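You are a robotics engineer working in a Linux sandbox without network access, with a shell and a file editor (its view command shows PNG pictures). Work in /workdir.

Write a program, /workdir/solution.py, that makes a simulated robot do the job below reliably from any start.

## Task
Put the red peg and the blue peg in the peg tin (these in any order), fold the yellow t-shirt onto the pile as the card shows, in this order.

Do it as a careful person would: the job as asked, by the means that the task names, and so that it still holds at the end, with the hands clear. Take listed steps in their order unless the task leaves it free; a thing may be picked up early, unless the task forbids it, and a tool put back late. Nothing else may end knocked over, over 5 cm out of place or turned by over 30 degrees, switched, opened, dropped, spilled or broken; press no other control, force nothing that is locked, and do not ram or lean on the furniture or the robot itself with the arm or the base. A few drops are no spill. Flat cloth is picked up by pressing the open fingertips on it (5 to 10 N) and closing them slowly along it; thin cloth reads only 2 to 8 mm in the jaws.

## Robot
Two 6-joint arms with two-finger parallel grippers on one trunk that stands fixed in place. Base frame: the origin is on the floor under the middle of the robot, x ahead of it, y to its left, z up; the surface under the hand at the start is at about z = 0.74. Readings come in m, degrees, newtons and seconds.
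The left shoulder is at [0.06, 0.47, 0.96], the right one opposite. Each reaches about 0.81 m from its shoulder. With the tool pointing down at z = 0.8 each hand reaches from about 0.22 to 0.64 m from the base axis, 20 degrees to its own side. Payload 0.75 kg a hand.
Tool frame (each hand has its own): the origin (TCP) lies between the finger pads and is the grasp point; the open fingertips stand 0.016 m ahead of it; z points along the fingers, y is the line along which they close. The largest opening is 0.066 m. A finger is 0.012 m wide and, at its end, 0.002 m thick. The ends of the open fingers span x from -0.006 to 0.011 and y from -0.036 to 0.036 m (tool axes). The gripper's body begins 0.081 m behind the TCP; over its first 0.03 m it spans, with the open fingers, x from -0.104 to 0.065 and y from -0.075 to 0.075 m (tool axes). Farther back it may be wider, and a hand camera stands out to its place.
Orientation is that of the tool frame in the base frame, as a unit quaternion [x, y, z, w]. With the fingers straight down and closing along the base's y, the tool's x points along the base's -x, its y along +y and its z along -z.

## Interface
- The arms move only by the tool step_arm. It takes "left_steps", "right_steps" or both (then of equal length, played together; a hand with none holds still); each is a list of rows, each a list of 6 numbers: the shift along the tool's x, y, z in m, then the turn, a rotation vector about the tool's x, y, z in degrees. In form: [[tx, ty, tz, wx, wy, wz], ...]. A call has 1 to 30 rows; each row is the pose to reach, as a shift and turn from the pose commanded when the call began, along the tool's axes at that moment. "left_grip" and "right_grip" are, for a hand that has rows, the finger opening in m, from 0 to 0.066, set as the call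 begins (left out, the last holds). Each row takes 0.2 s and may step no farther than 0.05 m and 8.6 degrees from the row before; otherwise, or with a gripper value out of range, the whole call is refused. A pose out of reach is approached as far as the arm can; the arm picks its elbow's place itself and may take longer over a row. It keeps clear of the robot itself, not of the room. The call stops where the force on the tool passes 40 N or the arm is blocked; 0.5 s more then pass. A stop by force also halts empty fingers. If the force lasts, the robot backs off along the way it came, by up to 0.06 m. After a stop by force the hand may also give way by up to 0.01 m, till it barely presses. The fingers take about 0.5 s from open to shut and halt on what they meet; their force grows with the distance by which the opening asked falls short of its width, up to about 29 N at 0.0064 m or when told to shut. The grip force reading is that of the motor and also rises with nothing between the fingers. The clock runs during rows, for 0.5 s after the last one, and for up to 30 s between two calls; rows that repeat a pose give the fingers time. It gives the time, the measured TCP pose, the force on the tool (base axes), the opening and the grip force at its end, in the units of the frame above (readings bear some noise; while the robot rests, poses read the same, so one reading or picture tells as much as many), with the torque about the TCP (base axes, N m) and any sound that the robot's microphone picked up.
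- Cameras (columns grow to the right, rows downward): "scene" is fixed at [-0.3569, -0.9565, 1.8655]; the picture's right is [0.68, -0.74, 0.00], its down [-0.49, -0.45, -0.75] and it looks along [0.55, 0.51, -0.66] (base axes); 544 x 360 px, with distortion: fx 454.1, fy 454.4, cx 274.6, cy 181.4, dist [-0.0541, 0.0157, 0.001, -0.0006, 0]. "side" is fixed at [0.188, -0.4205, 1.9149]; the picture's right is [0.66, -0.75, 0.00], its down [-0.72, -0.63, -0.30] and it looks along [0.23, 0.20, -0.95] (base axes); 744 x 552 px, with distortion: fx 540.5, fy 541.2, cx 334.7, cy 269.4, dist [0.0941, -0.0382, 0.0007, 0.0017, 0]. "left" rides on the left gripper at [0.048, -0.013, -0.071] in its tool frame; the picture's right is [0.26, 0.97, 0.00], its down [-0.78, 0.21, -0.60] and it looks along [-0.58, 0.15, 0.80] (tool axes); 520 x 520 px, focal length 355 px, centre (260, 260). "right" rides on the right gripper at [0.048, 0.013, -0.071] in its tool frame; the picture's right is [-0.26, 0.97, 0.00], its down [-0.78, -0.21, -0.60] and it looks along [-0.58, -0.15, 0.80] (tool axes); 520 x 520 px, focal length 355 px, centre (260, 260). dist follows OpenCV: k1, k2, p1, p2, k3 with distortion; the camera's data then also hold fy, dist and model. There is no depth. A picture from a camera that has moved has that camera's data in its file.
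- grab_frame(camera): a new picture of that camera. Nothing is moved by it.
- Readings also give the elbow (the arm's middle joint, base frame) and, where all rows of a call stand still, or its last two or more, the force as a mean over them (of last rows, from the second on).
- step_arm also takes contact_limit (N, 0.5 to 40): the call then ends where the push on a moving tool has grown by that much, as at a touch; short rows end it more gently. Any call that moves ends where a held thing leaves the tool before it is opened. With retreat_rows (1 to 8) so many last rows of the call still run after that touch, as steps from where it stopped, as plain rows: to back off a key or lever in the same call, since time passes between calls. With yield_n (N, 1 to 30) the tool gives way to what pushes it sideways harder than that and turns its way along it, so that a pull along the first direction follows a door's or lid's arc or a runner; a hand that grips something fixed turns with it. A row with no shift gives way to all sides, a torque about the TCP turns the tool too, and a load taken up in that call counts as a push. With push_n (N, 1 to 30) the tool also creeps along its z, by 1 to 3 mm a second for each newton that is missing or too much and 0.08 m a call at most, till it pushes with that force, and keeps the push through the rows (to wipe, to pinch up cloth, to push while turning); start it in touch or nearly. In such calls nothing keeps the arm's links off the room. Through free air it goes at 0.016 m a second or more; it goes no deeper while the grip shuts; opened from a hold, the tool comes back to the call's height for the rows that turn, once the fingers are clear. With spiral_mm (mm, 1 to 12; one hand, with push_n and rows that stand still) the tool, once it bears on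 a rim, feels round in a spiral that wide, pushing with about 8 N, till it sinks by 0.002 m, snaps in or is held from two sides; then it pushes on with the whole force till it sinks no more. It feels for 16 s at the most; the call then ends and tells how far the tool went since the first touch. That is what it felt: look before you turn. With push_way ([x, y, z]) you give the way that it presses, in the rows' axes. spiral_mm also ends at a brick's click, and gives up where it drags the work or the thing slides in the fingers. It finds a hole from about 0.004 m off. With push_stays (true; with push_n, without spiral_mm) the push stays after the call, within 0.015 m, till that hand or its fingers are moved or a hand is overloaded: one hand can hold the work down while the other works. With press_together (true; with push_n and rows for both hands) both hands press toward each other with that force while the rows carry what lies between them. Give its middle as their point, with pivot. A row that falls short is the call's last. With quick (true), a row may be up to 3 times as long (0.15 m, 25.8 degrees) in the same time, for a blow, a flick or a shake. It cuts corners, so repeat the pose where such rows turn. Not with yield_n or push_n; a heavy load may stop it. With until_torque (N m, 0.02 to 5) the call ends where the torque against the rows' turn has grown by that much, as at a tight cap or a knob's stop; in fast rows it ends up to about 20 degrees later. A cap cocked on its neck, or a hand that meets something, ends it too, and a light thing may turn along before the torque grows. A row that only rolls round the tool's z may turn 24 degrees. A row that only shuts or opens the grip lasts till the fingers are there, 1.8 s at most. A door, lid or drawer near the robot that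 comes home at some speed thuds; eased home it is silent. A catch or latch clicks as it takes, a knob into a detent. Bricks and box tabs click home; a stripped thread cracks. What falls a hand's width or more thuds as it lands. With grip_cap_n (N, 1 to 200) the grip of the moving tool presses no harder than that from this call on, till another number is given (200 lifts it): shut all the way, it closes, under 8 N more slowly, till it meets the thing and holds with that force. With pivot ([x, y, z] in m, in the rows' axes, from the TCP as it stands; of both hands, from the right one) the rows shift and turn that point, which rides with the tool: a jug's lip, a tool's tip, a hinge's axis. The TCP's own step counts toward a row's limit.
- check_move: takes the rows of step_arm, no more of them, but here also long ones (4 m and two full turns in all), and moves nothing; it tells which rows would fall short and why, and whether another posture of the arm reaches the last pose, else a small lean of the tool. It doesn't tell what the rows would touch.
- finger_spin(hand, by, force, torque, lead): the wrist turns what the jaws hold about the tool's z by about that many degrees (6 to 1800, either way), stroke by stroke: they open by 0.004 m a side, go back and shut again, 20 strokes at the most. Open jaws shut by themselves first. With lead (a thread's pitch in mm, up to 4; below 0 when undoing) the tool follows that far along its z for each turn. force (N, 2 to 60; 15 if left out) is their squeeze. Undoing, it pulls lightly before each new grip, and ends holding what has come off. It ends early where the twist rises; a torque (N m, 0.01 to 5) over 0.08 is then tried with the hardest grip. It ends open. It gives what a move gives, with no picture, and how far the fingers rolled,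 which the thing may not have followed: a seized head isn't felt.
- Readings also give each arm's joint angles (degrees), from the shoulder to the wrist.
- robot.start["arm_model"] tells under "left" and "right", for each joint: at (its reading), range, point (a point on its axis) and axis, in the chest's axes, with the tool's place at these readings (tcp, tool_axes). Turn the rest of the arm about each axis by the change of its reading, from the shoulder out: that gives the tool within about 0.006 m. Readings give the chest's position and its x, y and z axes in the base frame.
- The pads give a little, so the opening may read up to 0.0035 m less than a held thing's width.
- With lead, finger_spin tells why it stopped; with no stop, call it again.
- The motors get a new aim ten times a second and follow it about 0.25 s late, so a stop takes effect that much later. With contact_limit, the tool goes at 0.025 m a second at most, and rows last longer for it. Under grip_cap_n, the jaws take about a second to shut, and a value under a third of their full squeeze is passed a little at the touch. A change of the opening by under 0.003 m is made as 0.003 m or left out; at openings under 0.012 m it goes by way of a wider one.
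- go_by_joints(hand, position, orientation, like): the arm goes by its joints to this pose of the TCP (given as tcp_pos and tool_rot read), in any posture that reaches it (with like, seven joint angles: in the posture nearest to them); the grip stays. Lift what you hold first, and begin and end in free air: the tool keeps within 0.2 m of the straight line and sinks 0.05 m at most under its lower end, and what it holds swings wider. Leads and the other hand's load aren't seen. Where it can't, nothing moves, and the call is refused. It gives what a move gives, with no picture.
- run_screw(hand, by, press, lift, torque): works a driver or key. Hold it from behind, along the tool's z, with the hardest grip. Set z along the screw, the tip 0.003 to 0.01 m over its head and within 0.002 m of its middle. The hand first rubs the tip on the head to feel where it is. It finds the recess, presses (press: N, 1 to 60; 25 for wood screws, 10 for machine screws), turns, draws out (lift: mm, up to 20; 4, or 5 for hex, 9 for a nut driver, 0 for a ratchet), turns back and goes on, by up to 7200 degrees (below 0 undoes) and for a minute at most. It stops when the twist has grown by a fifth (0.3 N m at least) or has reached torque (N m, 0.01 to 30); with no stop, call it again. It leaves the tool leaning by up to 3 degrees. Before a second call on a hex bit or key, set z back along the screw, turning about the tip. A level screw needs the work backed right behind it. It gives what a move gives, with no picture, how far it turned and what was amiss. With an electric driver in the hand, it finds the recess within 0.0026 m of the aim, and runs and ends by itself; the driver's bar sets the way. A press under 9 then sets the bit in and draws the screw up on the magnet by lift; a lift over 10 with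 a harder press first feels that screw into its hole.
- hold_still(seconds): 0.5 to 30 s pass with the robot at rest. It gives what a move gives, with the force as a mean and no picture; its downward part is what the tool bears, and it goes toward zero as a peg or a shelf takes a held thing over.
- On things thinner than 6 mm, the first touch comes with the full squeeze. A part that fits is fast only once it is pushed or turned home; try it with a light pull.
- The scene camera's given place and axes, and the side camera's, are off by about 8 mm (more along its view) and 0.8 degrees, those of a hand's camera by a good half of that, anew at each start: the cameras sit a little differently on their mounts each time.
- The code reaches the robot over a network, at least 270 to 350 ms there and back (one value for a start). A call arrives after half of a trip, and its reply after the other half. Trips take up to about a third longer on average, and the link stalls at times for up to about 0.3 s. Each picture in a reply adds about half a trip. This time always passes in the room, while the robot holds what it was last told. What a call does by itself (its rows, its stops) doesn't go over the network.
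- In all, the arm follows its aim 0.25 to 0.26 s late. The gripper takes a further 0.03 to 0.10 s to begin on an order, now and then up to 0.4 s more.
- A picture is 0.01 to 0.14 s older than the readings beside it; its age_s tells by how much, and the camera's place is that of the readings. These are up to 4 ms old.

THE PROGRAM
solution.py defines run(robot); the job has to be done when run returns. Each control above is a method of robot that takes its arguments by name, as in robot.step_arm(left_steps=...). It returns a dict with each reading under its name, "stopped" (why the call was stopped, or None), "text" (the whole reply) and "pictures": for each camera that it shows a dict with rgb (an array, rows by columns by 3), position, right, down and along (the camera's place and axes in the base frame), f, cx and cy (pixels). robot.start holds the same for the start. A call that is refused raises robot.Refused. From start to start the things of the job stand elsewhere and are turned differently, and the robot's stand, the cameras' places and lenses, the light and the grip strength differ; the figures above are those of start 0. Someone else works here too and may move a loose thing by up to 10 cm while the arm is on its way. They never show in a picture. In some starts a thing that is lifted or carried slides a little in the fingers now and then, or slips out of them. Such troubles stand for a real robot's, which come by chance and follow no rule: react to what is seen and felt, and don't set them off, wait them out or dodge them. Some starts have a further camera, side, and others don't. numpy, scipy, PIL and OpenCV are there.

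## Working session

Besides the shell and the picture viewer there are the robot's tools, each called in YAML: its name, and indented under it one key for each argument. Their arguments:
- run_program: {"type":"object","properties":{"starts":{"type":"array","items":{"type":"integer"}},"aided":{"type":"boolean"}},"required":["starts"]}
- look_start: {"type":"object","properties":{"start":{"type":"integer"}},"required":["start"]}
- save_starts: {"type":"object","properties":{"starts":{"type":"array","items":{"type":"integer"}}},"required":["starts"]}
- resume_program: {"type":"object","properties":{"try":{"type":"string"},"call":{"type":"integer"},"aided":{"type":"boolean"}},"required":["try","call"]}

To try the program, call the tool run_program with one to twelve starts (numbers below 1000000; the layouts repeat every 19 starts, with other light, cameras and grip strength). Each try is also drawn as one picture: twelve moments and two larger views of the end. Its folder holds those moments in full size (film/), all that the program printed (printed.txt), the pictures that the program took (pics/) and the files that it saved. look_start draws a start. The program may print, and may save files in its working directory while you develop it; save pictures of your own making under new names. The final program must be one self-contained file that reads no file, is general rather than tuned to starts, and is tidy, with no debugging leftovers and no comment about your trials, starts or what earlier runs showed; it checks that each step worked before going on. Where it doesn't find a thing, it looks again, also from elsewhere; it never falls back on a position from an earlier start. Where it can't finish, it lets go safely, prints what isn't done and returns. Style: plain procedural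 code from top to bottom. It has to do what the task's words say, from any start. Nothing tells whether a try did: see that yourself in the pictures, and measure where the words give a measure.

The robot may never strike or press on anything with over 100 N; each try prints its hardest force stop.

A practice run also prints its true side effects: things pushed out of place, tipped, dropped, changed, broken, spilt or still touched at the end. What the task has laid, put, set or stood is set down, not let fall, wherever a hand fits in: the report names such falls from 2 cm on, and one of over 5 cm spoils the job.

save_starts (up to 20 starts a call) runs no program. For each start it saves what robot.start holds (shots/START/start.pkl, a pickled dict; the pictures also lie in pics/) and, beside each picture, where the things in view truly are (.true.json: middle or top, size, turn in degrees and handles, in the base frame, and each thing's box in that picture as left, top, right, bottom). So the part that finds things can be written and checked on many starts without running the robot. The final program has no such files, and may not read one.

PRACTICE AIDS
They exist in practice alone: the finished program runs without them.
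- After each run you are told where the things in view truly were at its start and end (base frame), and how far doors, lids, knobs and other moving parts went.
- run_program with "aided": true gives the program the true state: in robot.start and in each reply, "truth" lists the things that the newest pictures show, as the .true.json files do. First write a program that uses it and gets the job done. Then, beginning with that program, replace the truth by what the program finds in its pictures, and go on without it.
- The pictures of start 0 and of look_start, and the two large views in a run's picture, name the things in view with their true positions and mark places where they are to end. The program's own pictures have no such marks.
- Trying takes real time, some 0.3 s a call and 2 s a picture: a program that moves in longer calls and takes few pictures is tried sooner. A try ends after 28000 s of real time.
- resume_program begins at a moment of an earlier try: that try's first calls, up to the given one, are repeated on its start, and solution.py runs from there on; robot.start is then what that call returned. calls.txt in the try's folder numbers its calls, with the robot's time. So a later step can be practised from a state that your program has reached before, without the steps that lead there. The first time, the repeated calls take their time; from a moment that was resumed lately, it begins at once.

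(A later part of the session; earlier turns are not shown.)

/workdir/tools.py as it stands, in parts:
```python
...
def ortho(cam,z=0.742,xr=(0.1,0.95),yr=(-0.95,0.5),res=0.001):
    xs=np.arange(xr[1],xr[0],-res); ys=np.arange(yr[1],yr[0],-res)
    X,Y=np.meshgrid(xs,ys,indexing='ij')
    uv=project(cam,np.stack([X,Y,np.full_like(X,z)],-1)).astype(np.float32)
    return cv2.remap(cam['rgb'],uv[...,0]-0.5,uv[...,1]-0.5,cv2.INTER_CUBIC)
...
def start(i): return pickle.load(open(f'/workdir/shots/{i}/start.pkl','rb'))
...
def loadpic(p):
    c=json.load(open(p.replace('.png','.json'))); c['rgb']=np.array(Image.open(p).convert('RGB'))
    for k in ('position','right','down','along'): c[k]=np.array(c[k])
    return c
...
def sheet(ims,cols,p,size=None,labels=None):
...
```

View /workdir/v/a.png

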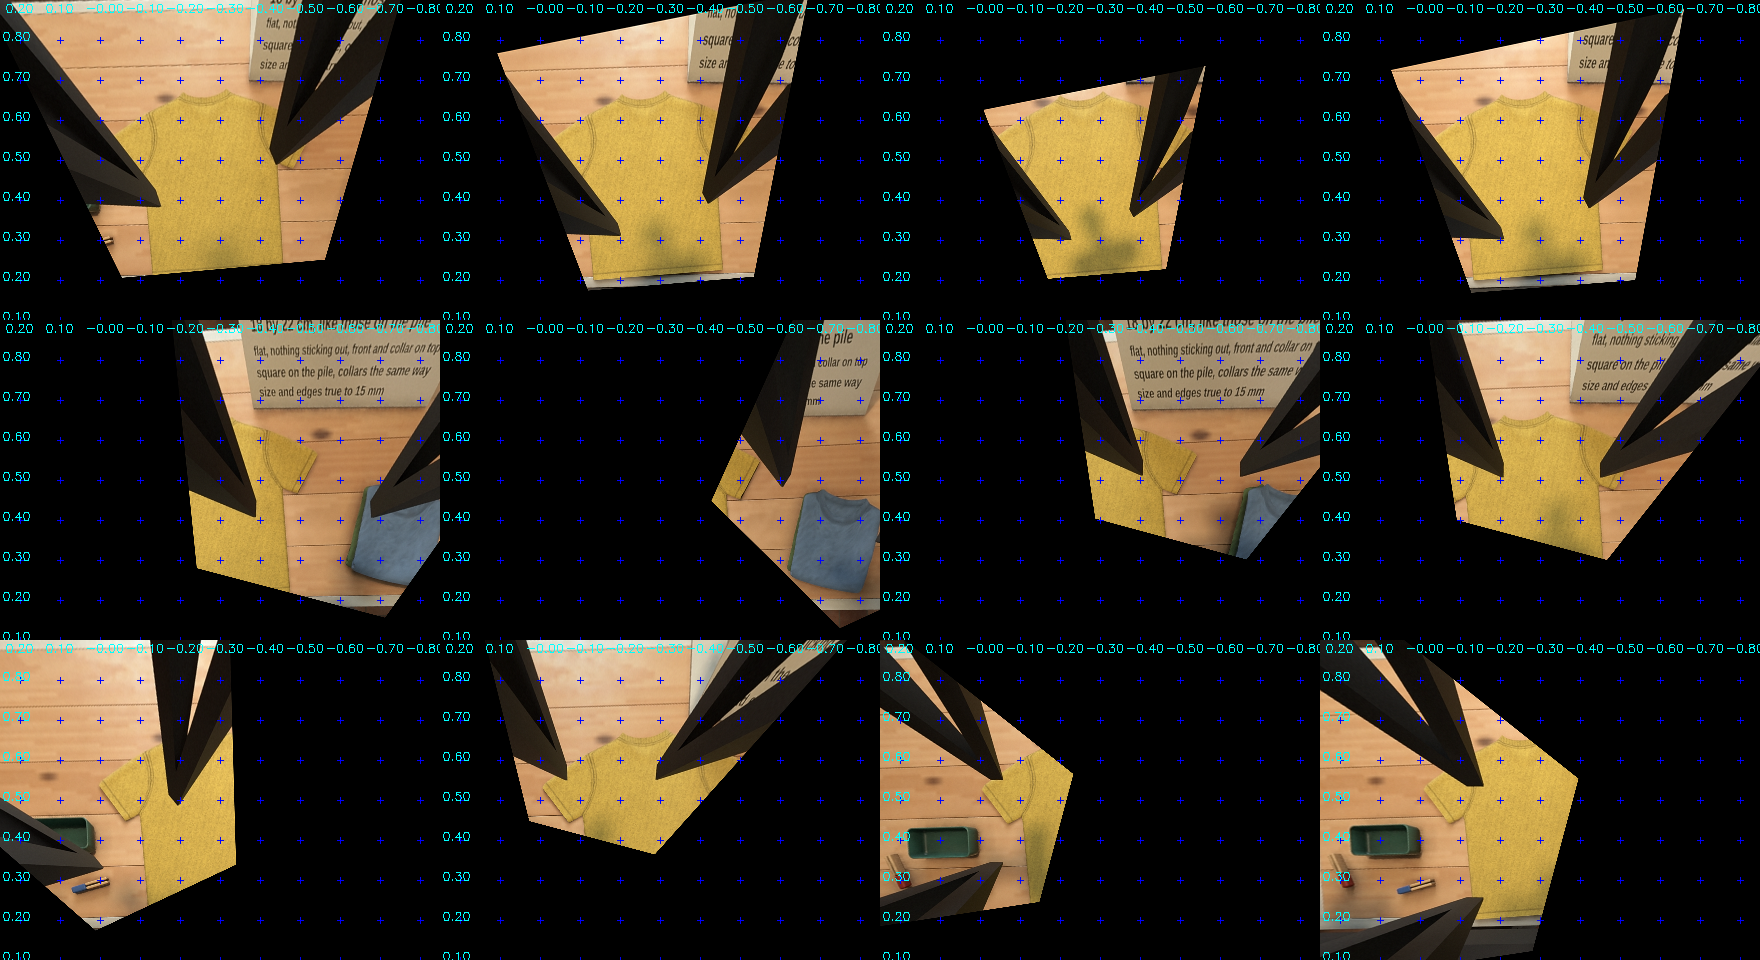

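```bash
cd /workdir; cat runs/003_start{0,19,38}/pics/000_side.json | cut -c1-330; echo; cat > exp/lib1.py <<'EOF'
import numpy as np, cv2, time, os, re, json
from scipy.spatial.transform import Rotation as Rot
np.set_printoptions(precision=4, suppress=True, linewidth=160)
S = {}
def log(*a):
    with open('log.txt','a') as f: print(*a,file=f)
def tool_rot(heading, tilt=0.0, roll=0.0):
    return Rot.from_euler('ZY',[heading,-tilt],degrees=True).as_matrix() @ np.diag([-1.,1,-1]) @ Rot.from_euler('z',roll,degrees=True).as_matrix()
def measured(hand):
    r=S['last']; return np.array(r[hand+'_tcp_pos']), Rot.from_quat(r[hand+'_tool_rot']).as_matrix()
def init(robot):
    S['robot']=robot; S['last']=robot.start; S['t0']=time.time()
    for h in ('left','right'): S[h]=measured(h)
def show(tag='',hand='right'):
    r=S['last']; p,R=measured(hand); c,C=S[hand]
    log(f"{tag} t={r['time']:.1f}/{time.time()-S['t0']:.0f} p={p} p-c={((p-c)*1000).round(1)} F={r[hand+'_force']} gap={r[hand+'_finger_gap']} gf={r[hand+'_gripper_force']} {r['stopped'] or ''}", [l for l in r['text'].split('\n') if 'reach' in l or 'sound' in l or 'heard' in l] or '')
def move(poses, step=0.04, turn=8.0, grip=None, hold=0, hand='right', **kw):
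    p0,R0=S[hand]; rows=[]
    for p,R in poses:
        p=np.array(p,float); R=R0 if R is None else R
        w=Rot.from_matrix(R0.T@R).as_rotvec()
        n=max(1,int(np.ceil(max(np.linalg.norm(p-p0)/step,np.degrees(np.linalg.norm(w))/turn)-1e-6)))
        for k in range(1,n+1): rows.append((p0+(p-p0)*k/n,R0@Rot.from_rotvec(w*k/n).as_matrix()))
        p0,R0=p,R
    if not rows: rows=[S[hand]]
    rows+= [rows[-1]]*hold
    while rows:
        part,rows=rows[:30],rows[30:]
        c,C=S[hand]
        a={hand+'_steps':[[*map(float,C.T@(p-c)),*map(float,np.degrees(Rot.from_matrix(C.T@R).as_rotvec()))] for p,R in part]}
        if grip is not None: a[hand+'_grip']=grip
        S['last']=S['robot'].step_arm(**a,**kw)
        S[hand]=part[-1]
        if S['last']['stopped'] or 'out of reach' in S['last']['text']:
            show('STOP',hand); S[hand]=measured(hand); break
    return S['last']
def grab(cam,tag=None):
    r=S['robot'].grab_frame(camera=cam); c=r['pictures'][cam]
    if 'truth' in r: S['truth']=r['truth']
    if tag:
        S['n']=S.get('n',0)+1; n=f"k{S['n']:02d}_{tag}_{cam}"
        cv2.imwrite(n+'.png',c['rgb'][...,::-1]); json.dump({k:(v.tolist() if hasattr(v,'tolist') else v) for k,v in c.items() if k!='rgb'},open(n+'.json','w'))
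    return c
SH={'left':np.array([0.06,0.47,0.96]),'right':np.array([0.06,-0.47,0.96])}
def joints(hand,p,R):
    a,b=0.3059,0.3
    w=np.array(p)-0.2*R[:,2]-SH[hand]; r=np.hypot(w[0],w[1]); d=np.hypot(r,w[2])
    c=(d*d-a*a-b*b)/(2*a*b)
    if abs(c)>1: return None
    be=np.arccos(c); up=np.arctan2(r,w[2])-np.arctan2(b*np.sin(be),a+b*np.cos(be))
    f=np.array([w[0]/r*np.sin(up+be),w[1]/r*np.sin(up+be),np.cos(up+be)])
    return np.degrees([np.arctan2(w[1],w[0]),up,be,np.arccos(f@R[:,2])])+[0,-11.31,11.31,0]
def reach(hand,p,R):
    q=joints(hand,p,R); return q is not None and q[1]<69 and q[2]>16 and q[3]<124
def thing(name):
    T=S.get('truth') or S['robot'].start['truth']
    if isinstance(T,dict): T=T['things']
    return [t for t in T if t['name']==name][0]
def frame():
    c=np.array(thing('yellow t-shirt')['own_corners']); o=(c[0]+c[1])[:2]/2; v=(c[1]-c[0])[:2]; v/=np.linalg.norm(v)
    S['o'],S['u'],S['v']=o,np.array([v[1],-v[0]]),v
def W(u,v,z=None):
    p=S['o']+u*S['u']+v*S['v']; return p if z is None else np.array([*p,z])
def L(p): d=np.array(p)[:2]-S['o']; return np.array([d@S['u'],d@S['v']])
def marks():
    t=thing('yellow t-shirt'); m=[L(c) for c in t['own_corners']]+[L(t['neck'])]
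    log('  marks ER,EL,BL,BR,neck',(np.array(m)*1000).round().astype(int).tolist(),t['top_z']); return m
TZ=0.74
def tcp(tip,R): return np.array(tip)-0.016*R[:,2]
def pinch(uv,heading,tilt=0,w=0.04,fast=False,shift=(0,0),force=7,z=TZ+0.003):
    R=tool_rot(heading+3,tilt)
    move([(tcp(W(*uv,z+0.06),R),R),(tcp(W(*uv,z+0.02),R),R),(tcp(W(*uv,z+0.008),R),R)],grip=w); show('near')
    c=S['right'][0]; e=tcp(W(*uv,z),R)-measured('right')[0]; e[2]=0
    move([(c+e,R)],hold=5,push_n=force,push_way=list(map(float,R.T@[0,0,-1]))); show('push')
    c=S['right'][0]+np.array([*(W(*shift)-W(0,0)),0])
    if fast: move([(c,R)],hold=3,grip=0.0)
    else: move([(c,R)],step=0.004,hold=1,grip=0.0,push_n=force,push_way=list(map(float,R.T@[0,0,-1])))
    show('pinch')
    return R
def park(tag):
    p,R=S['right']
    move([(p+[0,0,0.06],R),((0.33,-0.70,0.98),tool_rot(-30))],step=0.048,turn=8.5); show('park')
    grab('side',tag); return marks()
def variant():
    m=re.search(r'start(\d+)',os.getcwd()); log(os.getcwd(),os.listdir('.'))
    return int(m.group(1))//19 if m else None
EOF
cat exp/lib1.py > solution.py; cat >> solution.py <<'EOF'
def run(robot):
    init(robot); print(os.getcwd(), variant(), {k:v for k,v in os.environ.items() if 'START' in k.upper()})
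    frame(); print(marks())
EOF
```

```text
{"position": [0.188, -0.4205, 1.9149], "right": [0.6604, -0.7509, 0.0], "down": [-0.7161, -0.6297, -0.301], "along": [0.2261, 0.1988, -0.9536], "f": 540.5, "cx": 334.7, "cy": 269.4, "fy": 541.2, "dist": [0.0941, -0.0382, 0.0007, 0.0017, 0], "model": "radial", "age_s": 0.11}{"position": [-0.0221, -0.297, 1.8718], "right": [0.2162
```

run_program:
  starts: [57]
  aided: true

```text
start 57: the program ran to its end; ended at 0 s after 0 calls; force stops 0; side effects: none; picture: runs/004_start57/film.png
truly, at the start (base frame, m): red peg middle [0.324, 0.203, 0.748], turned -159.0 degrees; wash tin top [0.395, 0.07, 0.744], turned -90.0 degrees; blue peg middle [0.28, 0.014, 0.748], turned 105.0 degrees; yellow t-shirt middle [0.431, -0.28, 0.742], its own corners (two of the hem, then the upper outer ends) [[0.209, -0.458, 0.742], [0.191, -0.126, 0.742], [0.533, -0.022, 0.743], [0.559, -0.526, 0.743]], the middle of its top edge [0.634, -0.269, 0.742], 100% lying open; peg tin middle [0.395, 0.07, 0.757], turned -90.0 degrees
truly, at the end (base frame, m): red peg middle [0.324, 0.203, 0.748], turned -159.0 degrees; wash tin top [0.395, 0.07, 0.744], turned -90.0 degrees; blue peg middle [0.28, 0.014, 0.748], turned 105.0 degrees; yellow t-shirt middle [0.431, -0.28, 0.742], its own corners (two of the hem, then the upper outer ends) [[0.209, -0.458, 0.742], [0.191, -0.126, 0.742], [0.533, -0.022, 0.743], [0.559, -0.526, 0.743]], the middle of its top edge [0.634, -0.269, 0.742], 100% lying open; peg tin middle [0.395, 0.07, 0.757], turned -90.0 degrees
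/workdir/runs/004_start57 3 {}
[array([-0.    , -0.1662]), array([-0.    ,  0.1662]), array([0.3471, 0.2516]), array([ 0.3458, -0.2531]), array([ 0.4346, -0.0005])]
```

```bash
cd /workdir; cat exp/lib1.py > solution.py; cat >> solution.py <<'EOF'
F=0.09
def carry(a,b,R,d,k=0.85,R1=None,step=0.02,zend=0.012):
    a=np.array(a);b=np.array(b); pts=[]
    R1=R if R1 is None else R1
    w=Rot.from_matrix(R.T@R1).as_rotvec()
    for t in np.linspace(0,1,9)[1:]:
        s=(1-np.cos(np.pi*t))/2
        hgt=k*d*(0.5*np.sin(np.pi*t)+0.5*(1-abs(2*s-1)))
        Rt=R@Rot.from_rotvec(w*s).as_matrix()
        pts.append((tcp(W(*(a+(b-a)*s),TZ+0.004+hgt+zend*s+0.008*(t<0.5)),Rt),Rt))
    move(pts,step=step,hold=1); show('carried'); grab('right','held')
    move([],hold=2,grip=0.03); show('open')
def mirror(p,F=F): return np.array([p[0],-2*F-p[1]])
def sleeve(kind,w=0.04,fast=False,k=0.85,tiltend=0):
    if kind=='corner': a,hd=(0.338,-0.224),-74
    if kind=='end': a,hd=(0.31,-0.212),-117
    if kind=='root': a,hd=(0.325,-0.175),-90
    if kind=='rootv': a,hd=(0.325,-0.185),0
    if kind=='pit': a,hd=(0.225,-0.152),-90
    R=pinch(a,hd,w=w,fast=fast,shift=(0,0.018) if kind=='rootv' else (0,0)); grab('right','pinched')
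    a=np.array(a)+((0,0.018) if kind=='rootv' else (0,0))
    R1=Rot.from_euler('x',-tiltend,degrees=True).as_matrix()@R
    carry(a,mirror(a)-[0,0.012],R,-a[1]-F,k,R1)
def corner(m,target=None,w=0.04,fast=False,k=0.85,hd=45,tiltend=0):
    E=m[0]; ang=np.arctan2(E[0],max(0.03,-0.09-E[1]))
    ang=min(ang,0.6); c,s=np.cos(ang),np.sin(ang)
    off=np.array([[c,s],[-s,c]])@[0.02,0.02]
    a=E+off
    R=pinch(a,hd-np.degrees(ang),w=w,fast=fast); grab('right','pinched')
    b=np.array([0.022,-0.04]) if target is None else np.array(target)
    R1=Rot.from_euler('x',-tiltend,degrees=True).as_matrix()@tool_rot(hd+3)
    carry(a,b,R,0.065,k,R1)
def run(robot):
    init(robot); V=variant(); frame(); m=marks()
    if V==0: sleeve('corner'); m=park('a'); corner(m)
    if V==1: sleeve('corner',w=0.025); m=park('a'); corner(m,w=0.025)
    if V==2: sleeve('end'); m=park('a'); corner(m,hd=90)
    if V==3: sleeve('root'); m=park('a'); corner(m,hd=0)
    if V==4: corner(m,target=(0.05,-0.06)); park('a'); sleeve('corner')
    if V==5: corner(m); park('a'); sleeve('root')
    if V==6: sleeve('pit'); m=park('a'); corner(m)
    if V==7:
        R=pinch((0.235,-0.15),-90); move([(tcp(W(0.235,-0.155,TZ+0.022),R),R),(tcp(W(0.235,-0.24,TZ+0.022),R),R),(tcp(W(0.235,-0.245,TZ+0.012),R),R)],step=0.012); move([],hold=2,grip=0.04); park('a')
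    if V==8: sleeve('corner',fast=True); m=park('a'); corner(m,fast=True)
    if V==9: sleeve('end',tiltend=35); m=park('a'); corner(m,hd=90,tiltend=35)
    if V==10: sleeve('rootv'); m=park('a'); corner(m,k=1.3)
    if V==11: sleeve('corner',k=0.55); m=park('a'); corner(m,k=0.55)
    park('b')
EOF
cat > show.py <<'EOF'
import sys
from tools import *
def runs(n): return sorted(glob.glob(f'/workdir/runs/{int(n):03d}_start*'),key=lambda d:int(d.split('start')[1]))
if __name__=='__main__':
    n,pat,cols,res=sys.argv[1],sys.argv[2],int(sys.argv[3]),float(sys.argv[4])
    xr=(0.14,0.70); yr=(-0.60,0.0)
    if len(sys.argv)>5: xr=tuple(map(float,sys.argv[5:7])); yr=tuple(map(float,sys.argv[7:9]))
    ims=[];lab=[]
    for d in runs(n):
        for f in sorted(glob.glob(d+f'/k*{pat}.png')):
            c=loadpic(f)
            ims.append(ortho(c,xr=xr,yr=yr,res=res) if res<1 else cv2.resize(c['rgb'],(int(res),int(res*c['rgb'].shape[0]/c['rgb'].shape[1])),interpolation=cv2.INTER_AREA)); lab.append(f"{int(d.split('start')[1])//19}:{f.split('/')[-1][4:].split('_')[0]}")
    sheet(ims,cols,'/workdir/v/a.png',labels=lab)
EOF
```

```text
(no output)
```

run_program:
  starts: [0,19,38,57,76,95,114,133,152,171,190,209]
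  aided: true

```text
start 0: the program ran to its end; ended at 40 s after 18 calls; force stops 0; side effects: none; picture: runs/005_start0/film.png
truly, at the start (base frame, m): red peg middle [0.324, 0.203, 0.748], turned -159.0 degrees; wash tin top [0.395, 0.07, 0.744], turned -90.0 degrees; blue peg middle [0.28, 0.014, 0.748], turned 105.0 degrees; yellow t-shirt middle [0.431, -0.28, 0.742], its own corners (two of the hem, then the upper outer ends) [[0.209, -0.458, 0.742], [0.191, -0.126, 0.742], [0.533, -0.022, 0.743], [0.559, -0.526, 0.743]], the middle of its top edge [0.634, -0.269, 0.742], 100% lying open; peg tin middle [0.395, 0.07, 0.757], turned -90.0 degrees
truly, at the end (base frame, m): red peg middle [0.324, 0.203, 0.748], turned -159.0 degrees; wash tin top [0.395, 0.07, 0.744], turned -90.0 degrees; blue peg middle [0.28, 0.014, 0.748], turned 105.0 degrees; yellow t-shirt middle [0.435, -0.246, 0.745], its own corners (two of the hem, then the upper outer ends) [[0.281, -0.446, 0.742], [0.195, -0.137, 0.742], [0.537, -0.027, 0.742], [0.547, -0.278, 0.759]], the middle of its top edge [0.634, -0.275, 0.742], 76% lying open; folded blue t-shirt middle [0.344, -0.709, 0.771], turned -105.0 degrees; folded green t-shirt middle [0.354, -0.709, 0.75], turned -108.0 degrees; peg tin middle [0.395, 0.07, 0.757], turned -90.0 degrees

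start 19: the program ran to its end; ended at 37 s after 18 calls; force stops 0; side effects: none; picture: runs/005_start19/film.png
truly, at the start (base frame, m): red peg middle [0.324, 0.203, 0.748], turned -159.0 degrees; wash tin top [0.395, 0.07, 0.744], turned -90.0 degrees; blue peg middle [0.28, 0.014, 0.748], turned 105.0 degrees; yellow t-shirt middle [0.431, -0.279, 0.742], its own corners (two of the hem, then the upper outer ends) [[0.209, -0.458, 0.742], [0.191, -0.125, 0.742], [0.533, -0.021, 0.743], [0.559, -0.526, 0.743]], the middle of its top edge [0.634, -0.269, 0.742], 100% lying open; peg tin middle [0.395, 0.07, 0.757], turned -90.0 degrees
truly, at the end (base frame, m): red peg middle [0.324, 0.203, 0.748], turned -159.0 degrees; wash tin top [0.395, 0.07, 0.744], turned -90.0 degrees; blue peg middle [0.28, 0.014, 0.748], turned 105.0 degrees; yellow t-shirt middle [0.433, -0.249, 0.745], its own corners (two of the hem, then the upper outer ends) [[0.265, -0.434, 0.742], [0.193, -0.132, 0.742], [0.534, -0.024, 0.742], [0.522, -0.263, 0.775]], the middle of its top edge [0.635, -0.27, 0.742], 78% lying open; folded blue t-shirt middle [0.344, -0.709, 0.771], turned -105.0 degrees; folded green t-shirt middle [0.354, -0.709, 0.75], turned -108.0 degrees; peg tin middle [0.395, 0.07, 0.757], turned -90.0 degrees

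start 38: the program ran to its end; ended at 47 s after 18 calls; force stops 1, the hardest at 41 N; side effects: none; picture: runs/005_start38/film.png
truly, at the start (base frame, m): red peg middle [0.324, 0.203, 0.748], turned -159.0 degrees; wash tin top [0.395, 0.07, 0.744], turned -90.0 degrees; blue peg middle [0.28, 0.014, 0.748], turned 105.0 degrees; yellow t-shirt middle [0.431, -0.28, 0.742], its own corners (two of the hem, then the upper outer ends) [[0.209, -0.458, 0.742], [0.191, -0.126, 0.742], [0.533, -0.022, 0.743], [0.559, -0.526, 0.743]], the middle of its top edge [0.634, -0.269, 0.742], 100% lying open; peg tin middle [0.395, 0.07, 0.757], turned -90.0 degrees
truly, at the end (base frame, m): red peg middle [0.324, 0.203, 0.748], turned -159.0 degrees; wash tin top [0.395, 0.07, 0.744], turned -90.0 degrees; blue peg middle [0.28, 0.014, 0.748], turned 105.0 degrees; yellow t-shirt middle [0.413, -0.25, 0.746], its own corners (two of the hem, then the upper outer ends) [[0.216, -0.35, 0.747], [0.187, -0.147, 0.742], [0.535, -0.037, 0.742], [0.481, -0.307, 0.752]], the middle of its top edge [0.609, -0.294, 0.742], 69% lying open; folded blue t-shirt middle [0.344, -0.709, 0.771], turned -105.0 degrees; folded green t-shirt middle [0.354, -0.709, 0.75], turned -108.0 degrees; peg tin middle [0.395, 0.07, 0.757], turned -90.0 degrees

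start 57: the program ran to its end; ended at 39 s after 18 calls; force stops 0; side effects: none; picture: runs/005_start57/film.png
truly, at the start (base frame, m): red peg middle [0.324, 0.203, 0.748], turned -159.0 degrees; wash tin top [0.395, 0.07, 0.744], turned -90.0 degrees; blue peg middle [0.28, 0.014, 0.748], turned 105.0 degrees; yellow t-shirt middle [0.431, -0.28, 0.742], its own corners (two of the hem, then the upper outer ends) [[0.209, -0.458, 0.742], [0.191, -0.126, 0.742], [0.533, -0.022, 0.743], [0.559, -0.526, 0.743]], the middle of its top edge [0.634, -0.269, 0.742], 100% lying open; peg tin middle [0.395, 0.07, 0.757], turned -90.0 degrees
truly, at the end (base frame, m): red peg middle [0.324, 0.203, 0.748], turned -159.0 degrees; wash tin top [0.395, 0.07, 0.744], turned -90.0 degrees; blue peg middle [0.28, 0.014, 0.748], turned 105.0 degrees; yellow t-shirt middle [0.444, -0.259, 0.746], its own corners (two of the hem, then the upper outer ends) [[0.272, -0.466, 0.742], [0.199, -0.15, 0.742], [0.531, -0.018, 0.741], [0.538, -0.369, 0.749]], the middle of its top edge [0.645, -0.259, 0.742], 82% lying open; folded blue t-shirt middle [0.344, -0.709, 0.771], turned -105.0 degrees; folded green t-shirt middle [0.354, -0.709, 0.75], turned -108.0 degrees; peg tin middle [0.395, 0.07, 0.757], turned -90.0 degrees

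start 76: the program ran to its end; ended at 35 s after 18 calls; force stops 0; side effects: none; picture: runs/005_start76/film.png
truly, at the start (base frame, m): red peg middle [0.324, 0.203, 0.748], turned -159.0 degrees; wash tin top [0.395, 0.07, 0.744], turned -90.0 degrees; blue peg middle [0.28, 0.014, 0.748], turned 105.0 degrees; yellow t-shirt middle [0.431, -0.279, 0.742], its own corners (two of the hem, then the upper outer ends) [[0.209, -0.458, 0.742], [0.191, -0.125, 0.742], [0.533, -0.021, 0.743], [0.559, -0.526, 0.743]], the middle of its top edge [0.634, -0.269, 0.742], 100% lying open; peg tin middle [0.395, 0.07, 0.757], turned -90.0 degrees
truly, at the end (base frame, m): red peg middle [0.324, 0.203, 0.748], turned -159.0 degrees; wash tin top [0.395, 0.07, 0.744], turned -90.0 degrees; blue peg middle [0.28, 0.014, 0.748], turned 105.0 degrees; yellow t-shirt middle [0.439, -0.246, 0.745], its own corners (two of the hem, then the upper outer ends) [[0.283, -0.426, 0.742], [0.196, -0.142, 0.742], [0.535, -0.027, 0.742], [0.542, -0.281, 0.76]], the middle of its top edge [0.642, -0.268, 0.742], 75% lying open; folded blue t-shirt middle [0.344, -0.709, 0.771], turned -105.0 degrees; folded green t-shirt middle [0.354, -0.709, 0.75], turned -108.0 degrees; peg tin middle [0.395, 0.07, 0.757], turned -90.0 degrees

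start 95: the program ran to its end; ended at 37 s after 18 calls; force stops 0; side effects: none; picture: runs/005_start95/film.png
truly, at the start (base frame, m): red peg middle [0.324, 0.203, 0.748], turned -159.0 degrees; wash tin top [0.395, 0.07, 0.744], turned -90.0 degrees; blue peg middle [0.28, 0.014, 0.748], turned 105.0 degrees; yellow t-shirt middle [0.431, -0.28, 0.742], its own corners (two of the hem, then the upper outer ends) [[0.209, -0.458, 0.742], [0.191, -0.126, 0.742], [0.533, -0.022, 0.743], [0.559, -0.526, 0.743]], the middle of its top edge [0.634, -0.269, 0.742], 100% lying open; peg tin middle [0.395, 0.07, 0.757], turned -90.0 degrees
truly, at the end (base frame, m): red peg middle [0.324, 0.203, 0.748], turned -159.0 degrees; wash tin top [0.395, 0.07, 0.744], turned -90.0 degrees; blue peg middle [0.28, 0.014, 0.748], turned 105.0 degrees; yellow t-shirt middle [0.44, -0.256, 0.746], its own corners (two of the hem, then the upper outer ends) [[0.248, -0.422, 0.746], [0.197, -0.141, 0.742], [0.532, -0.021, 0.741], [0.521, -0.368, 0.763]], the middle of its top edge [0.643, -0.263, 0.742], 79% lying open; folded blue t-shirt middle [0.344, -0.709, 0.771], turned -105.0 degrees; folded green t-shirt middle [0.354, -0.709, 0.75], turned -108.0 degrees; peg tin middle [0.395, 0.07, 0.757], turned -90.0 degrees; folding card middle [0.756, -0.591, 0.873], turned -93.0 degrees

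start 114: the program ran to its end; ended at 39 s after 18 calls; force stops 0; side effects: none; picture: runs/005_start114/film.png
truly, at the start (base frame, m): red peg middle [0.324, 0.203, 0.748], turned -159.0 degrees; wash tin top [0.395, 0.07, 0.744], turned -90.0 degrees; blue peg middle [0.28, 0.014, 0.748], turned 105.0 degrees; yellow t-shirt middle [0.431, -0.28, 0.742], its own corners (two of the hem, then the upper outer ends) [[0.209, -0.458, 0.742], [0.191, -0.126, 0.742], [0.533, -0.022, 0.743], [0.559, -0.526, 0.743]], the middle of its top edge [0.634, -0.269, 0.742], 100% lying open; peg tin middle [0.395, 0.07, 0.757], turned -90.0 degrees; folding card middle [0.756, -0.591, 0.873], turned -93.0 degrees; folded blue t-shirt middle [0.344, -0.709, 0.771], turned -105.0 degrees; folded green t-shirt middle [0.354, -0.709, 0.75], turned -108.0 degrees
truly, at the end (base frame, m): red peg middle [0.324, 0.203, 0.748], turned -159.0 degrees; wash tin top [0.395, 0.07, 0.744], turned -90.0 degrees; blue peg middle [0.28, 0.014, 0.748], turned 105.0 degrees; yellow t-shirt middle [0.428, -0.267, 0.745], its own corners (two of the hem, then the upper outer ends) [[0.273, -0.464, 0.743], [0.191, -0.144, 0.742], [0.536, -0.027, 0.742], [0.45, -0.45, 0.741]], the middle of its top edge [0.624, -0.278, 0.742], 88% lying open; folded blue t-shirt middle [0.344, -0.709, 0.771], turned -105.0 degrees; folded green t-shirt middle [0.354, -0.709, 0.75], turned -108.0 degrees; peg tin middle [0.395, 0.07, 0.757], turned -90.0 degrees

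start 133: the program ran to its end; ended at 17 s after 9 calls; force stops 0; side effects: none; picture: runs/005_start133/film.png
truly, at the start (base frame, m): red peg middle [0.324, 0.203, 0.748], turned -159.0 degrees; wash tin top [0.395, 0.07, 0.744], turned -90.0 degrees; blue peg middle [0.28, 0.014, 0.748], turned 105.0 degrees; yellow t-shirt middle [0.431, -0.28, 0.742], its own corners (two of the hem, then the upper outer ends) [[0.209, -0.458, 0.742], [0.191, -0.126, 0.742], [0.533, -0.022, 0.743], [0.559, -0.526, 0.743]], the middle of its top edge [0.634, -0.269, 0.742], 100% lying open; peg tin middle [0.395, 0.07, 0.757], turned -90.0 degrees
truly, at the end (base frame, m): red peg middle [0.324, 0.203, 0.748], turned -159.0 degrees; wash tin top [0.395, 0.07, 0.744], turned -90.0 degrees; blue peg middle [0.28, 0.014, 0.748], turned 105.0 degrees; yellow t-shirt middle [0.436, -0.366, 0.743], its own corners (two of the hem, then the upper outer ends) [[0.228, -0.537, 0.742], [0.225, -0.204, 0.742], [0.506, -0.11, 0.743], [0.558, -0.609, 0.741]], the middle of its top edge [0.62, -0.35, 0.742], 96% lying open; folded blue t-shirt middle [0.344, -0.709, 0.771], turned -105.0 degrees; folded green t-shirt middle [0.354, -0.709, 0.75], turned -108.0 degrees; peg tin middle [0.395, 0.07, 0.757], turned -90.0 degrees; folding card middle [0.756, -0.591, 0.873], turned -93.0 degrees

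start 152: the program ran to its end; ended at 41 s after 18 calls; force stops 0; side effects: none; picture: runs/005_start152/film.png
truly, at the start (base frame, m): red peg middle [0.324, 0.203, 0.748], turned -159.0 degrees; wash tin top [0.395, 0.07, 0.744], turned -90.0 degrees; blue peg middle [0.28, 0.014, 0.748], turned 105.0 degrees; yellow t-shirt middle [0.431, -0.28, 0.742], its own corners (two of the hem, then the upper outer ends) [[0.209, -0.458, 0.742], [0.191, -0.126, 0.742], [0.533, -0.022, 0.743], [0.559, -0.526, 0.743]], the middle of its top edge [0.634, -0.269, 0.742], 100% lying open; peg tin middle [0.395, 0.07, 0.757], turned -90.0 degrees
truly, at the end (base frame, m): red peg middle [0.324, 0.203, 0.748], turned -159.0 degrees; wash tin top [0.395, 0.07, 0.744], turned -90.0 degrees; blue peg middle [0.28, 0.014, 0.748], turned 105.0 degrees; yellow t-shirt middle [0.436, -0.246, 0.745], its own corners (two of the hem, then the upper outer ends) [[0.279, -0.444, 0.742], [0.195, -0.137, 0.742], [0.536, -0.027, 0.742], [0.545, -0.278, 0.764]], the middle of its top edge [0.635, -0.271, 0.742], 76% lying open; folded blue t-shirt middle [0.344, -0.709, 0.771], turned -105.0 degrees; folded green t-shirt middle [0.354, -0.709, 0.75], turned -108.0 degrees; peg tin middle [0.395, 0.07, 0.757], turned -90.0 degrees

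start 171: the program ran to its end; ended at 41 s after 18 calls; force stops 0; side effects: none; picture: runs/005_start171/film.png
truly, at the start (base frame, m): red peg middle [0.324, 0.203, 0.748], turned -159.0 degrees; wash tin top [0.395, 0.07, 0.744], turned -90.0 degrees; blue peg middle [0.28, 0.014, 0.748], turned 105.0 degrees; yellow t-shirt middle [0.431, -0.28, 0.742], its own corners (two of the hem, then the upper outer ends) [[0.209, -0.458, 0.742], [0.191, -0.126, 0.742], [0.533, -0.022, 0.743], [0.559, -0.526, 0.743]], the middle of its top edge [0.634, -0.269, 0.742], 100% lying open; peg tin middle [0.395, 0.07, 0.757], turned -90.0 degrees
truly, at the end (base frame, m): red peg middle [0.324, 0.203, 0.748], turned -159.0 degrees; wash tin top [0.395, 0.07, 0.744], turned -90.0 degrees; blue peg middle [0.28, 0.014, 0.748], turned 105.0 degrees; yellow t-shirt middle [0.435, -0.25, 0.745], its own corners (two of the hem, then the upper outer ends) [[0.278, -0.432, 0.742], [0.195, -0.138, 0.742], [0.531, -0.025, 0.741], [0.543, -0.291, 0.762]], the middle of its top edge [0.634, -0.266, 0.742], 77% lying open; folded blue t-shirt middle [0.344, -0.709, 0.771], turned -105.0 degrees; folded green t-shirt middle [0.354, -0.709, 0.75], turned -108.0 degrees; peg tin middle [0.395, 0.07, 0.757], turned -90.0 degrees

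start 190: the program ran to its end; ended at 34 s after 18 calls; force stops 0; side effects: none; picture: runs/005_start190/film.png
truly, at the start (base frame, m): red peg middle [0.324, 0.203, 0.748], turned -159.0 degrees; wash tin top [0.395, 0.07, 0.744], turned -90.0 degrees; blue peg middle [0.28, 0.014, 0.748], turned 105.0 degrees; yellow t-shirt middle [0.431, -0.28, 0.742], its own corners (two of the hem, then the upper outer ends) [[0.209, -0.458, 0.742], [0.191, -0.126, 0.742], [0.533, -0.022, 0.743], [0.559, -0.526, 0.743]], the middle of its top edge [0.634, -0.269, 0.742], 100% lying open; peg tin middle [0.395, 0.07, 0.757], turned -90.0 degrees
truly, at the end (base frame, m): red peg middle [0.324, 0.203, 0.748], turned -159.0 degrees; wash tin top [0.395, 0.07, 0.744], turned -90.0 degrees; blue peg middle [0.28, 0.014, 0.748], turned 105.0 degrees; yellow t-shirt middle [0.416, -0.266, 0.745], its own corners (two of the hem, then the upper outer ends) [[0.192, -0.342, 0.757], [0.194, -0.112, 0.742], [0.547, -0.044, 0.742], [0.503, -0.376, 0.768]], the middle of its top edge [0.615, -0.303, 0.742], 81% lying open; folded blue t-shirt middle [0.344, -0.709, 0.771], turned -105.0 degrees; folded green t-shirt middle [0.354, -0.709, 0.75], turned -108.0 degrees; peg tin middle [0.395, 0.07, 0.757], turned -90.0 degrees

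start 209: the program ran to its end; ended at 42 s after 18 calls; force stops 0; side effects: none; picture: runs/005_start209/film.png
truly, at the start (base frame, m): red peg middle [0.324, 0.203, 0.748], turned -159.0 degrees; wash tin top [0.395, 0.07, 0.744], turned -90.0 degrees; blue peg middle [0.28, 0.014, 0.748], turned 105.0 degrees; yellow t-shirt middle [0.431, -0.28, 0.742], its own corners (two of the hem, then the upper outer ends) [[0.209, -0.458, 0.742], [0.191, -0.126, 0.742], [0.533, -0.022, 0.743], [0.559, -0.526, 0.743]], the middle of its top edge [0.634, -0.269, 0.742], 100% lying open; peg tin middle [0.395, 0.07, 0.757], turned -90.0 degrees
truly, at the end (base frame, m): red peg middle [0.324, 0.203, 0.748], turned -159.0 degrees; wash tin top [0.395, 0.07, 0.744], turned -90.0 degrees; blue peg middle [0.28, 0.014, 0.748], turned 105.0 degrees; yellow t-shirt middle [0.427, -0.242, 0.745], its own corners (two of the hem, then the upper outer ends) [[0.2, -0.327, 0.756], [0.192, -0.128, 0.742], [0.536, -0.026, 0.742], [0.535, -0.285, 0.763]], the middle of its top edge [0.631, -0.272, 0.742], 74% lying open; folded blue t-shirt middle [0.344, -0.709, 0.771], turned -105.0 degrees; folded green t-shirt middle [0.354, -0.709, 0.75], turned -108.0 degrees; peg tin middle [0.395, 0.07, 0.757], turned -90.0 degrees; folding card middle [0.756, -0.591, 0.873], turned -93.0 degrees
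```

```bash
cd /workdir; python3 show.py 5 side 6 0.0019; cat runs/005_start0/log.txt | cut -c1-170
```

```text
/workdir/runs/005_start0 ['.link', 'solution.py', 'printed.txt', 'pics']
  marks ER,EL,BL,BR,neck [[0, -166], [0, 166], [347, 252], [346, -253], [435, -1]] 0.748
near t=3.4/2 p=[ 0.5475 -0.4955  0.7674] p-c=[-2.1  1.9  0.4] F=[-5.0, 1.0, 3.0] gap=0.04 gf=0.1  
push t=5.4/11 p=[ 0.5522 -0.4957  0.7571] p-c=[ 0.4  3.5 -9.9] F=[-9.9, 1.6, 12.6] gap=0.0398 gf=0.0  
pinch t=11.5/54 p=[ 0.5536 -0.4957  0.7575] p-c=[ 1.8  3.5 -9.5] F=[-5.7, 0.5, 10.8] gap=0.0037 gf=5.6  
carried t=17.6/109 p=[ 0.5367 -0.2444  0.7621] p-c=[ 0.9 -2.7 -9.9] F=[-10.0, -5.0, 7.5] gap=0.0037 gf=5.9  
open t=19.8/127 p=[ 0.5377 -0.2429  0.7621] p-c=[ 1.9 -1.2 -9.9] F=[-8.5, -4.7, 6.1] gap=0.0294 gf=0.1  
park t=23.3/138 p=[ 0.3269 -0.6962  0.9536] p-c=[ -3.1   3.8 -26.4] F=[-4.3, 3.3, -3.1] gap=0.0297 gf=0.1  
  marks ER,EL,BL,BR,neck [[68, -144], [3, 156], [351, 246], [347, -5], [434, -7]] 0.769
near t=26.7/144 p=[ 0.3063 -0.4209  0.7565] p-c=[  2.8   4.4 -10.5] F=[-0.6, -0.4, 16.2] gap=0.0398 gf=0.1  
push t=28.7/160 p=[ 0.306  -0.4218  0.7564] p-c=[  5.3   7.9 -10.6] F=[4.7, 4.0, 11.1] gap=0.0404 gf=1.2  
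pinch t=30.2/171 p=[ 0.3068 -0.4219  0.7571] p-c=[ 6.1  7.8 -9.9] F=[4.7, 3.4, 11.8] gap=0.0 gf=21.4  
STOP t=34.3/190 p=[ 0.2279 -0.3278  0.7649] p-c=[ 3.8  3.  -7.1] F=[0.7, 1.4, 3.7] gap=0.0 gf=21.0  ["right hand out of reach, approached as far as the arm can: row 13 (r
carried t=34.3/190 p=[ 0.2279 -0.3278  0.7649] p-c=[0. 0. 0.] F=[0.7, 1.4, 3.7] gap=0.0 gf=21.0  ["right hand out of reach, approached as far as the arm can: row 13 (row 
open t=36.5/194 p=[ 0.2275 -0.3276  0.7644] p-c=[-0.4  0.2 -0.5] F=[1.7, 2.0, 3.2] gap=0.03 gf=0.1  
park t=39.8/197 p=[ 0.3284 -0.6967  0.9759] p-c=[-1.6  3.3 -4.1] F=[-6.3, 4.4, -3.1] gap=0.03 gf=0.1  
  marks ER,EL,BL,BR,neck [[73, -158], [3, 155], [351, 246], [347, -5], [434, -7]] 0.77
```

View /workdir/v/a.png

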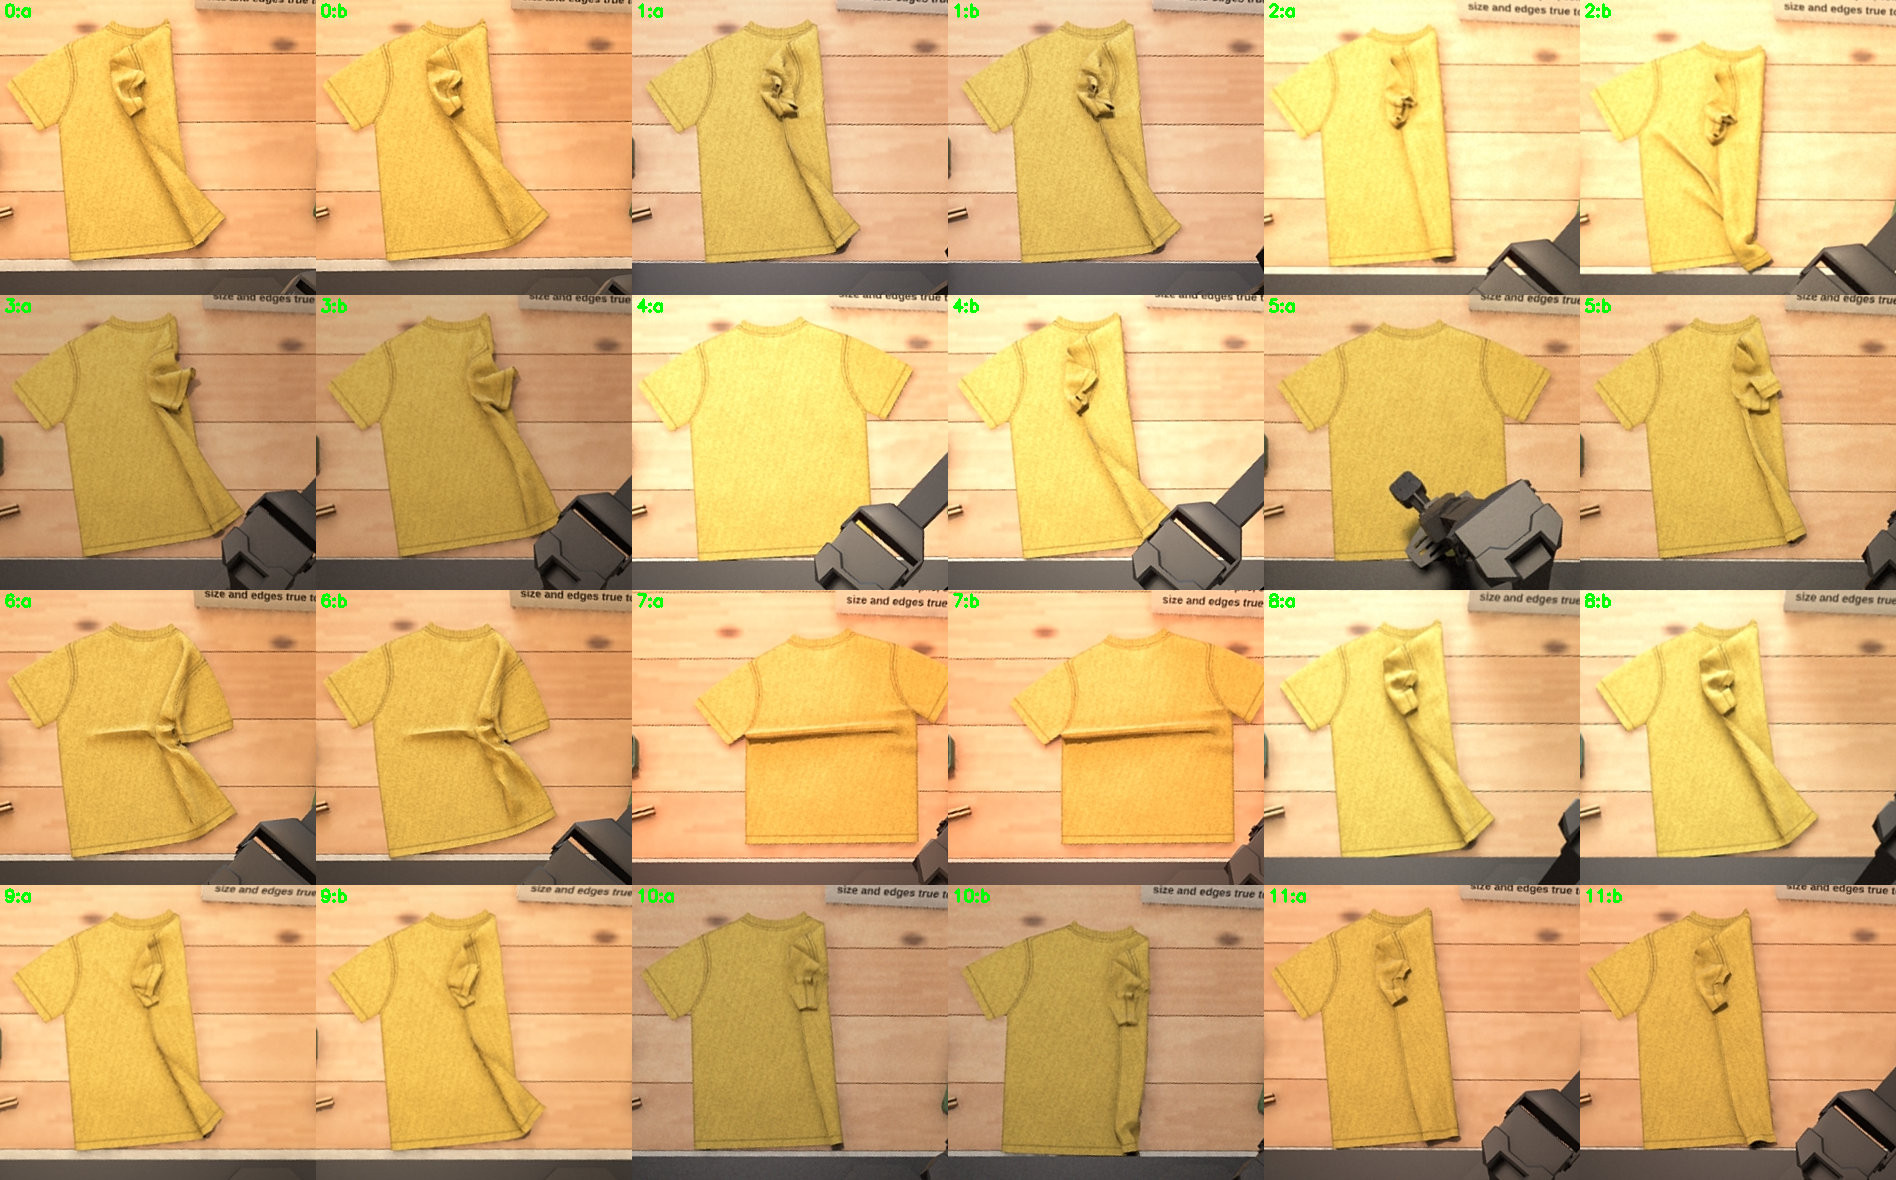

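```bash
cd /workdir; python3 -c "
from tools import *
ims=[]
for s in (38,190,209):
    fs=sorted(glob.glob(f'runs/005_start{s}/k*.png'))
    ims+=[cv2.resize(np.clip(loadpic(f)['rgb']*1.6,0,255).astype(np.uint8),(400,400)) for f in fs[:2]]+[ortho(loadpic(fs[2]),xr=(0.38,0.68),yr=(-0.45,-0.15),res=0.00075)]
sheet(ims,3,'v/a.png')
"; grep -h -E 'pinch|marks|carried' runs/005_start{38,190,209,152}/log.txt | cut -c1-130
```

```text
  marks ER,EL,BL,BR,neck [[0, -166], [0, 166], [347, 252], [346, -253], [435, -1]] 0.748
pinch t=12.2/45 p=[ 0.5245 -0.4871  0.7577] p-c=[ 3.8  4.7 -9.3] F=[-6.5, 0.5, 10.5] gap=0.0034 gf=9.7  
carried t=17.7/81 p=[ 0.5107 -0.2557  0.7616] p-c=[  2.2  -0.5 -10.4] F=[-8.6, -4.8, 8.8] gap=0.0034 gf=9.9  
  marks ER,EL,BL,BR,neck [[21, -69], [7, 156], [347, 249], [313, -23], [442, -1]] 0.773
pinch t=36.4/194 p=[ 0.2546 -0.3508  0.7613] p-c=[2.1 2.5 0.2] F=[-0.2, 1.4, 10.5] gap=0.0044 gf=8.7  
carried t=39.6/214 p=[ 0.2274 -0.3291  0.772 ] p-c=[3.3 1.7 0. ] F=[1.5, 2.0, 4.6] gap=0.0039 gf=7.9  
  marks ER,EL,BL,BR,neck [[13, -59], [-5, 145], [348, 236], [280, -30], [408, -24]] 0.778
  marks ER,EL,BL,BR,neck [[0, -166], [0, 166], [347, 252], [346, -253], [435, -1]] 0.748
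pinch t=7.4/20 p=[ 0.5373 -0.4494  0.7575] p-c=[ 3.2 -5.9 -9.5] F=[-4.2, -2.8, 10.1] gap=0.0027 gf=3.8  
carried t=11.8/48 p=[ 0.5247 -0.2993  0.7588] p-c=[ -1.2   0.1 -13.2] F=[-9.5, -3.4, 8.6] gap=0.0025 gf=3.9  
  marks ER,EL,BL,BR,neck [[3, -101], [9, 163], [354, 239], [328, -92], [436, -15]] 0.77
pinch t=23.3/95 p=[ 0.2292 -0.3729  0.7634] p-c=[-1.7 -1.7 -0.2] F=[-0.8, -0.5, 2.3] gap=0.0019 gf=24.8  
carried t=27.5/123 p=[ 0.223  -0.3316  0.771 ] p-c=[-1.1 -0.8 -1. ] F=[2.5, 2.2, 4.4] gap=0.0019 gf=24.8  
  marks ER,EL,BL,BR,neck [[-11, -49], [4, 180], [360, 229], [298, -100], [414, -33]] 0.772
  marks ER,EL,BL,BR,neck [[0, -166], [0, 166], [347, 252], [346, -253], [435, -1]] 0.748
pinch t=11.1/57 p=[ 0.5554 -0.4958  0.7572] p-c=[ 2.1  4.2 -9.8] F=[-1.7, 0.1, 11.2] gap=0.0037 gf=11.6  
carried t=16.3/108 p=[ 0.5356 -0.2442  0.7622] p-c=[-0.2 -2.5 -9.8] F=[-11.3, -5.2, 6.8] gap=0.0037 gf=10.9  
  marks ER,EL,BL,BR,neck [[7, -23], [3, 155], [350, 247], [343, -6], [436, 3]] 0.772
pinch t=28.5/165 p=[ 0.2331 -0.2995  0.7604] p-c=[ 1.  -1.1  0.7] F=[-2.7, -3.9, 6.0] gap=0.0025 gf=14.1  
carried t=31.6/187 p=[ 0.2278 -0.3297  0.7733] p-c=[3.7 1.1 1.3] F=[1.7, 2.0, 3.7] gap=0.0025 gf=13.4  
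  marks ER,EL,BL,BR,neck [[-2, -35], [1, 164], [350, 247], [335, -11], [431, -3]] 0.772
  marks ER,EL,BL,BR,neck [[0, -166], [0, 166], [347, 252], [346, -253], [435, -1]] 0.748
pinch t=11.7/58 p=[ 0.5555 -0.4961  0.7573] p-c=[ 2.1  4.4 -9.7] F=[-4.7, 0.2, 10.4] gap=0.0038 gf=6.5  
carried t=17.6/104 p=[ 0.5368 -0.2432  0.7622] p-c=[ 1.  -1.5 -9.8] F=[-11.0, -5.3, 8.5] gap=0.0038 gf=6.5  
  marks ER,EL,BL,BR,neck [[67, -141], [3, 155], [350, 246], [345, -3], [435, -3]] 0.77
pinch t=30.9/158 p=[ 0.3055 -0.418   0.7569] p-c=[  6.8   6.9 -10.1] F=[1.3, 2.7, 15.4] gap=0.0 gf=25.4  
carried t=35.0/169 p=[ 0.2293 -0.3302  0.7645] p-c=[0. 0. 0.] F=[2.2, 1.7, 4.0] gap=0.0 gf=25.5  ["right hand out of reach, approa
  marks ER,EL,BL,BR,neck [[71, -156], [3, 155], [350, 246], [345, -5], [435, -3]] 0.767
```

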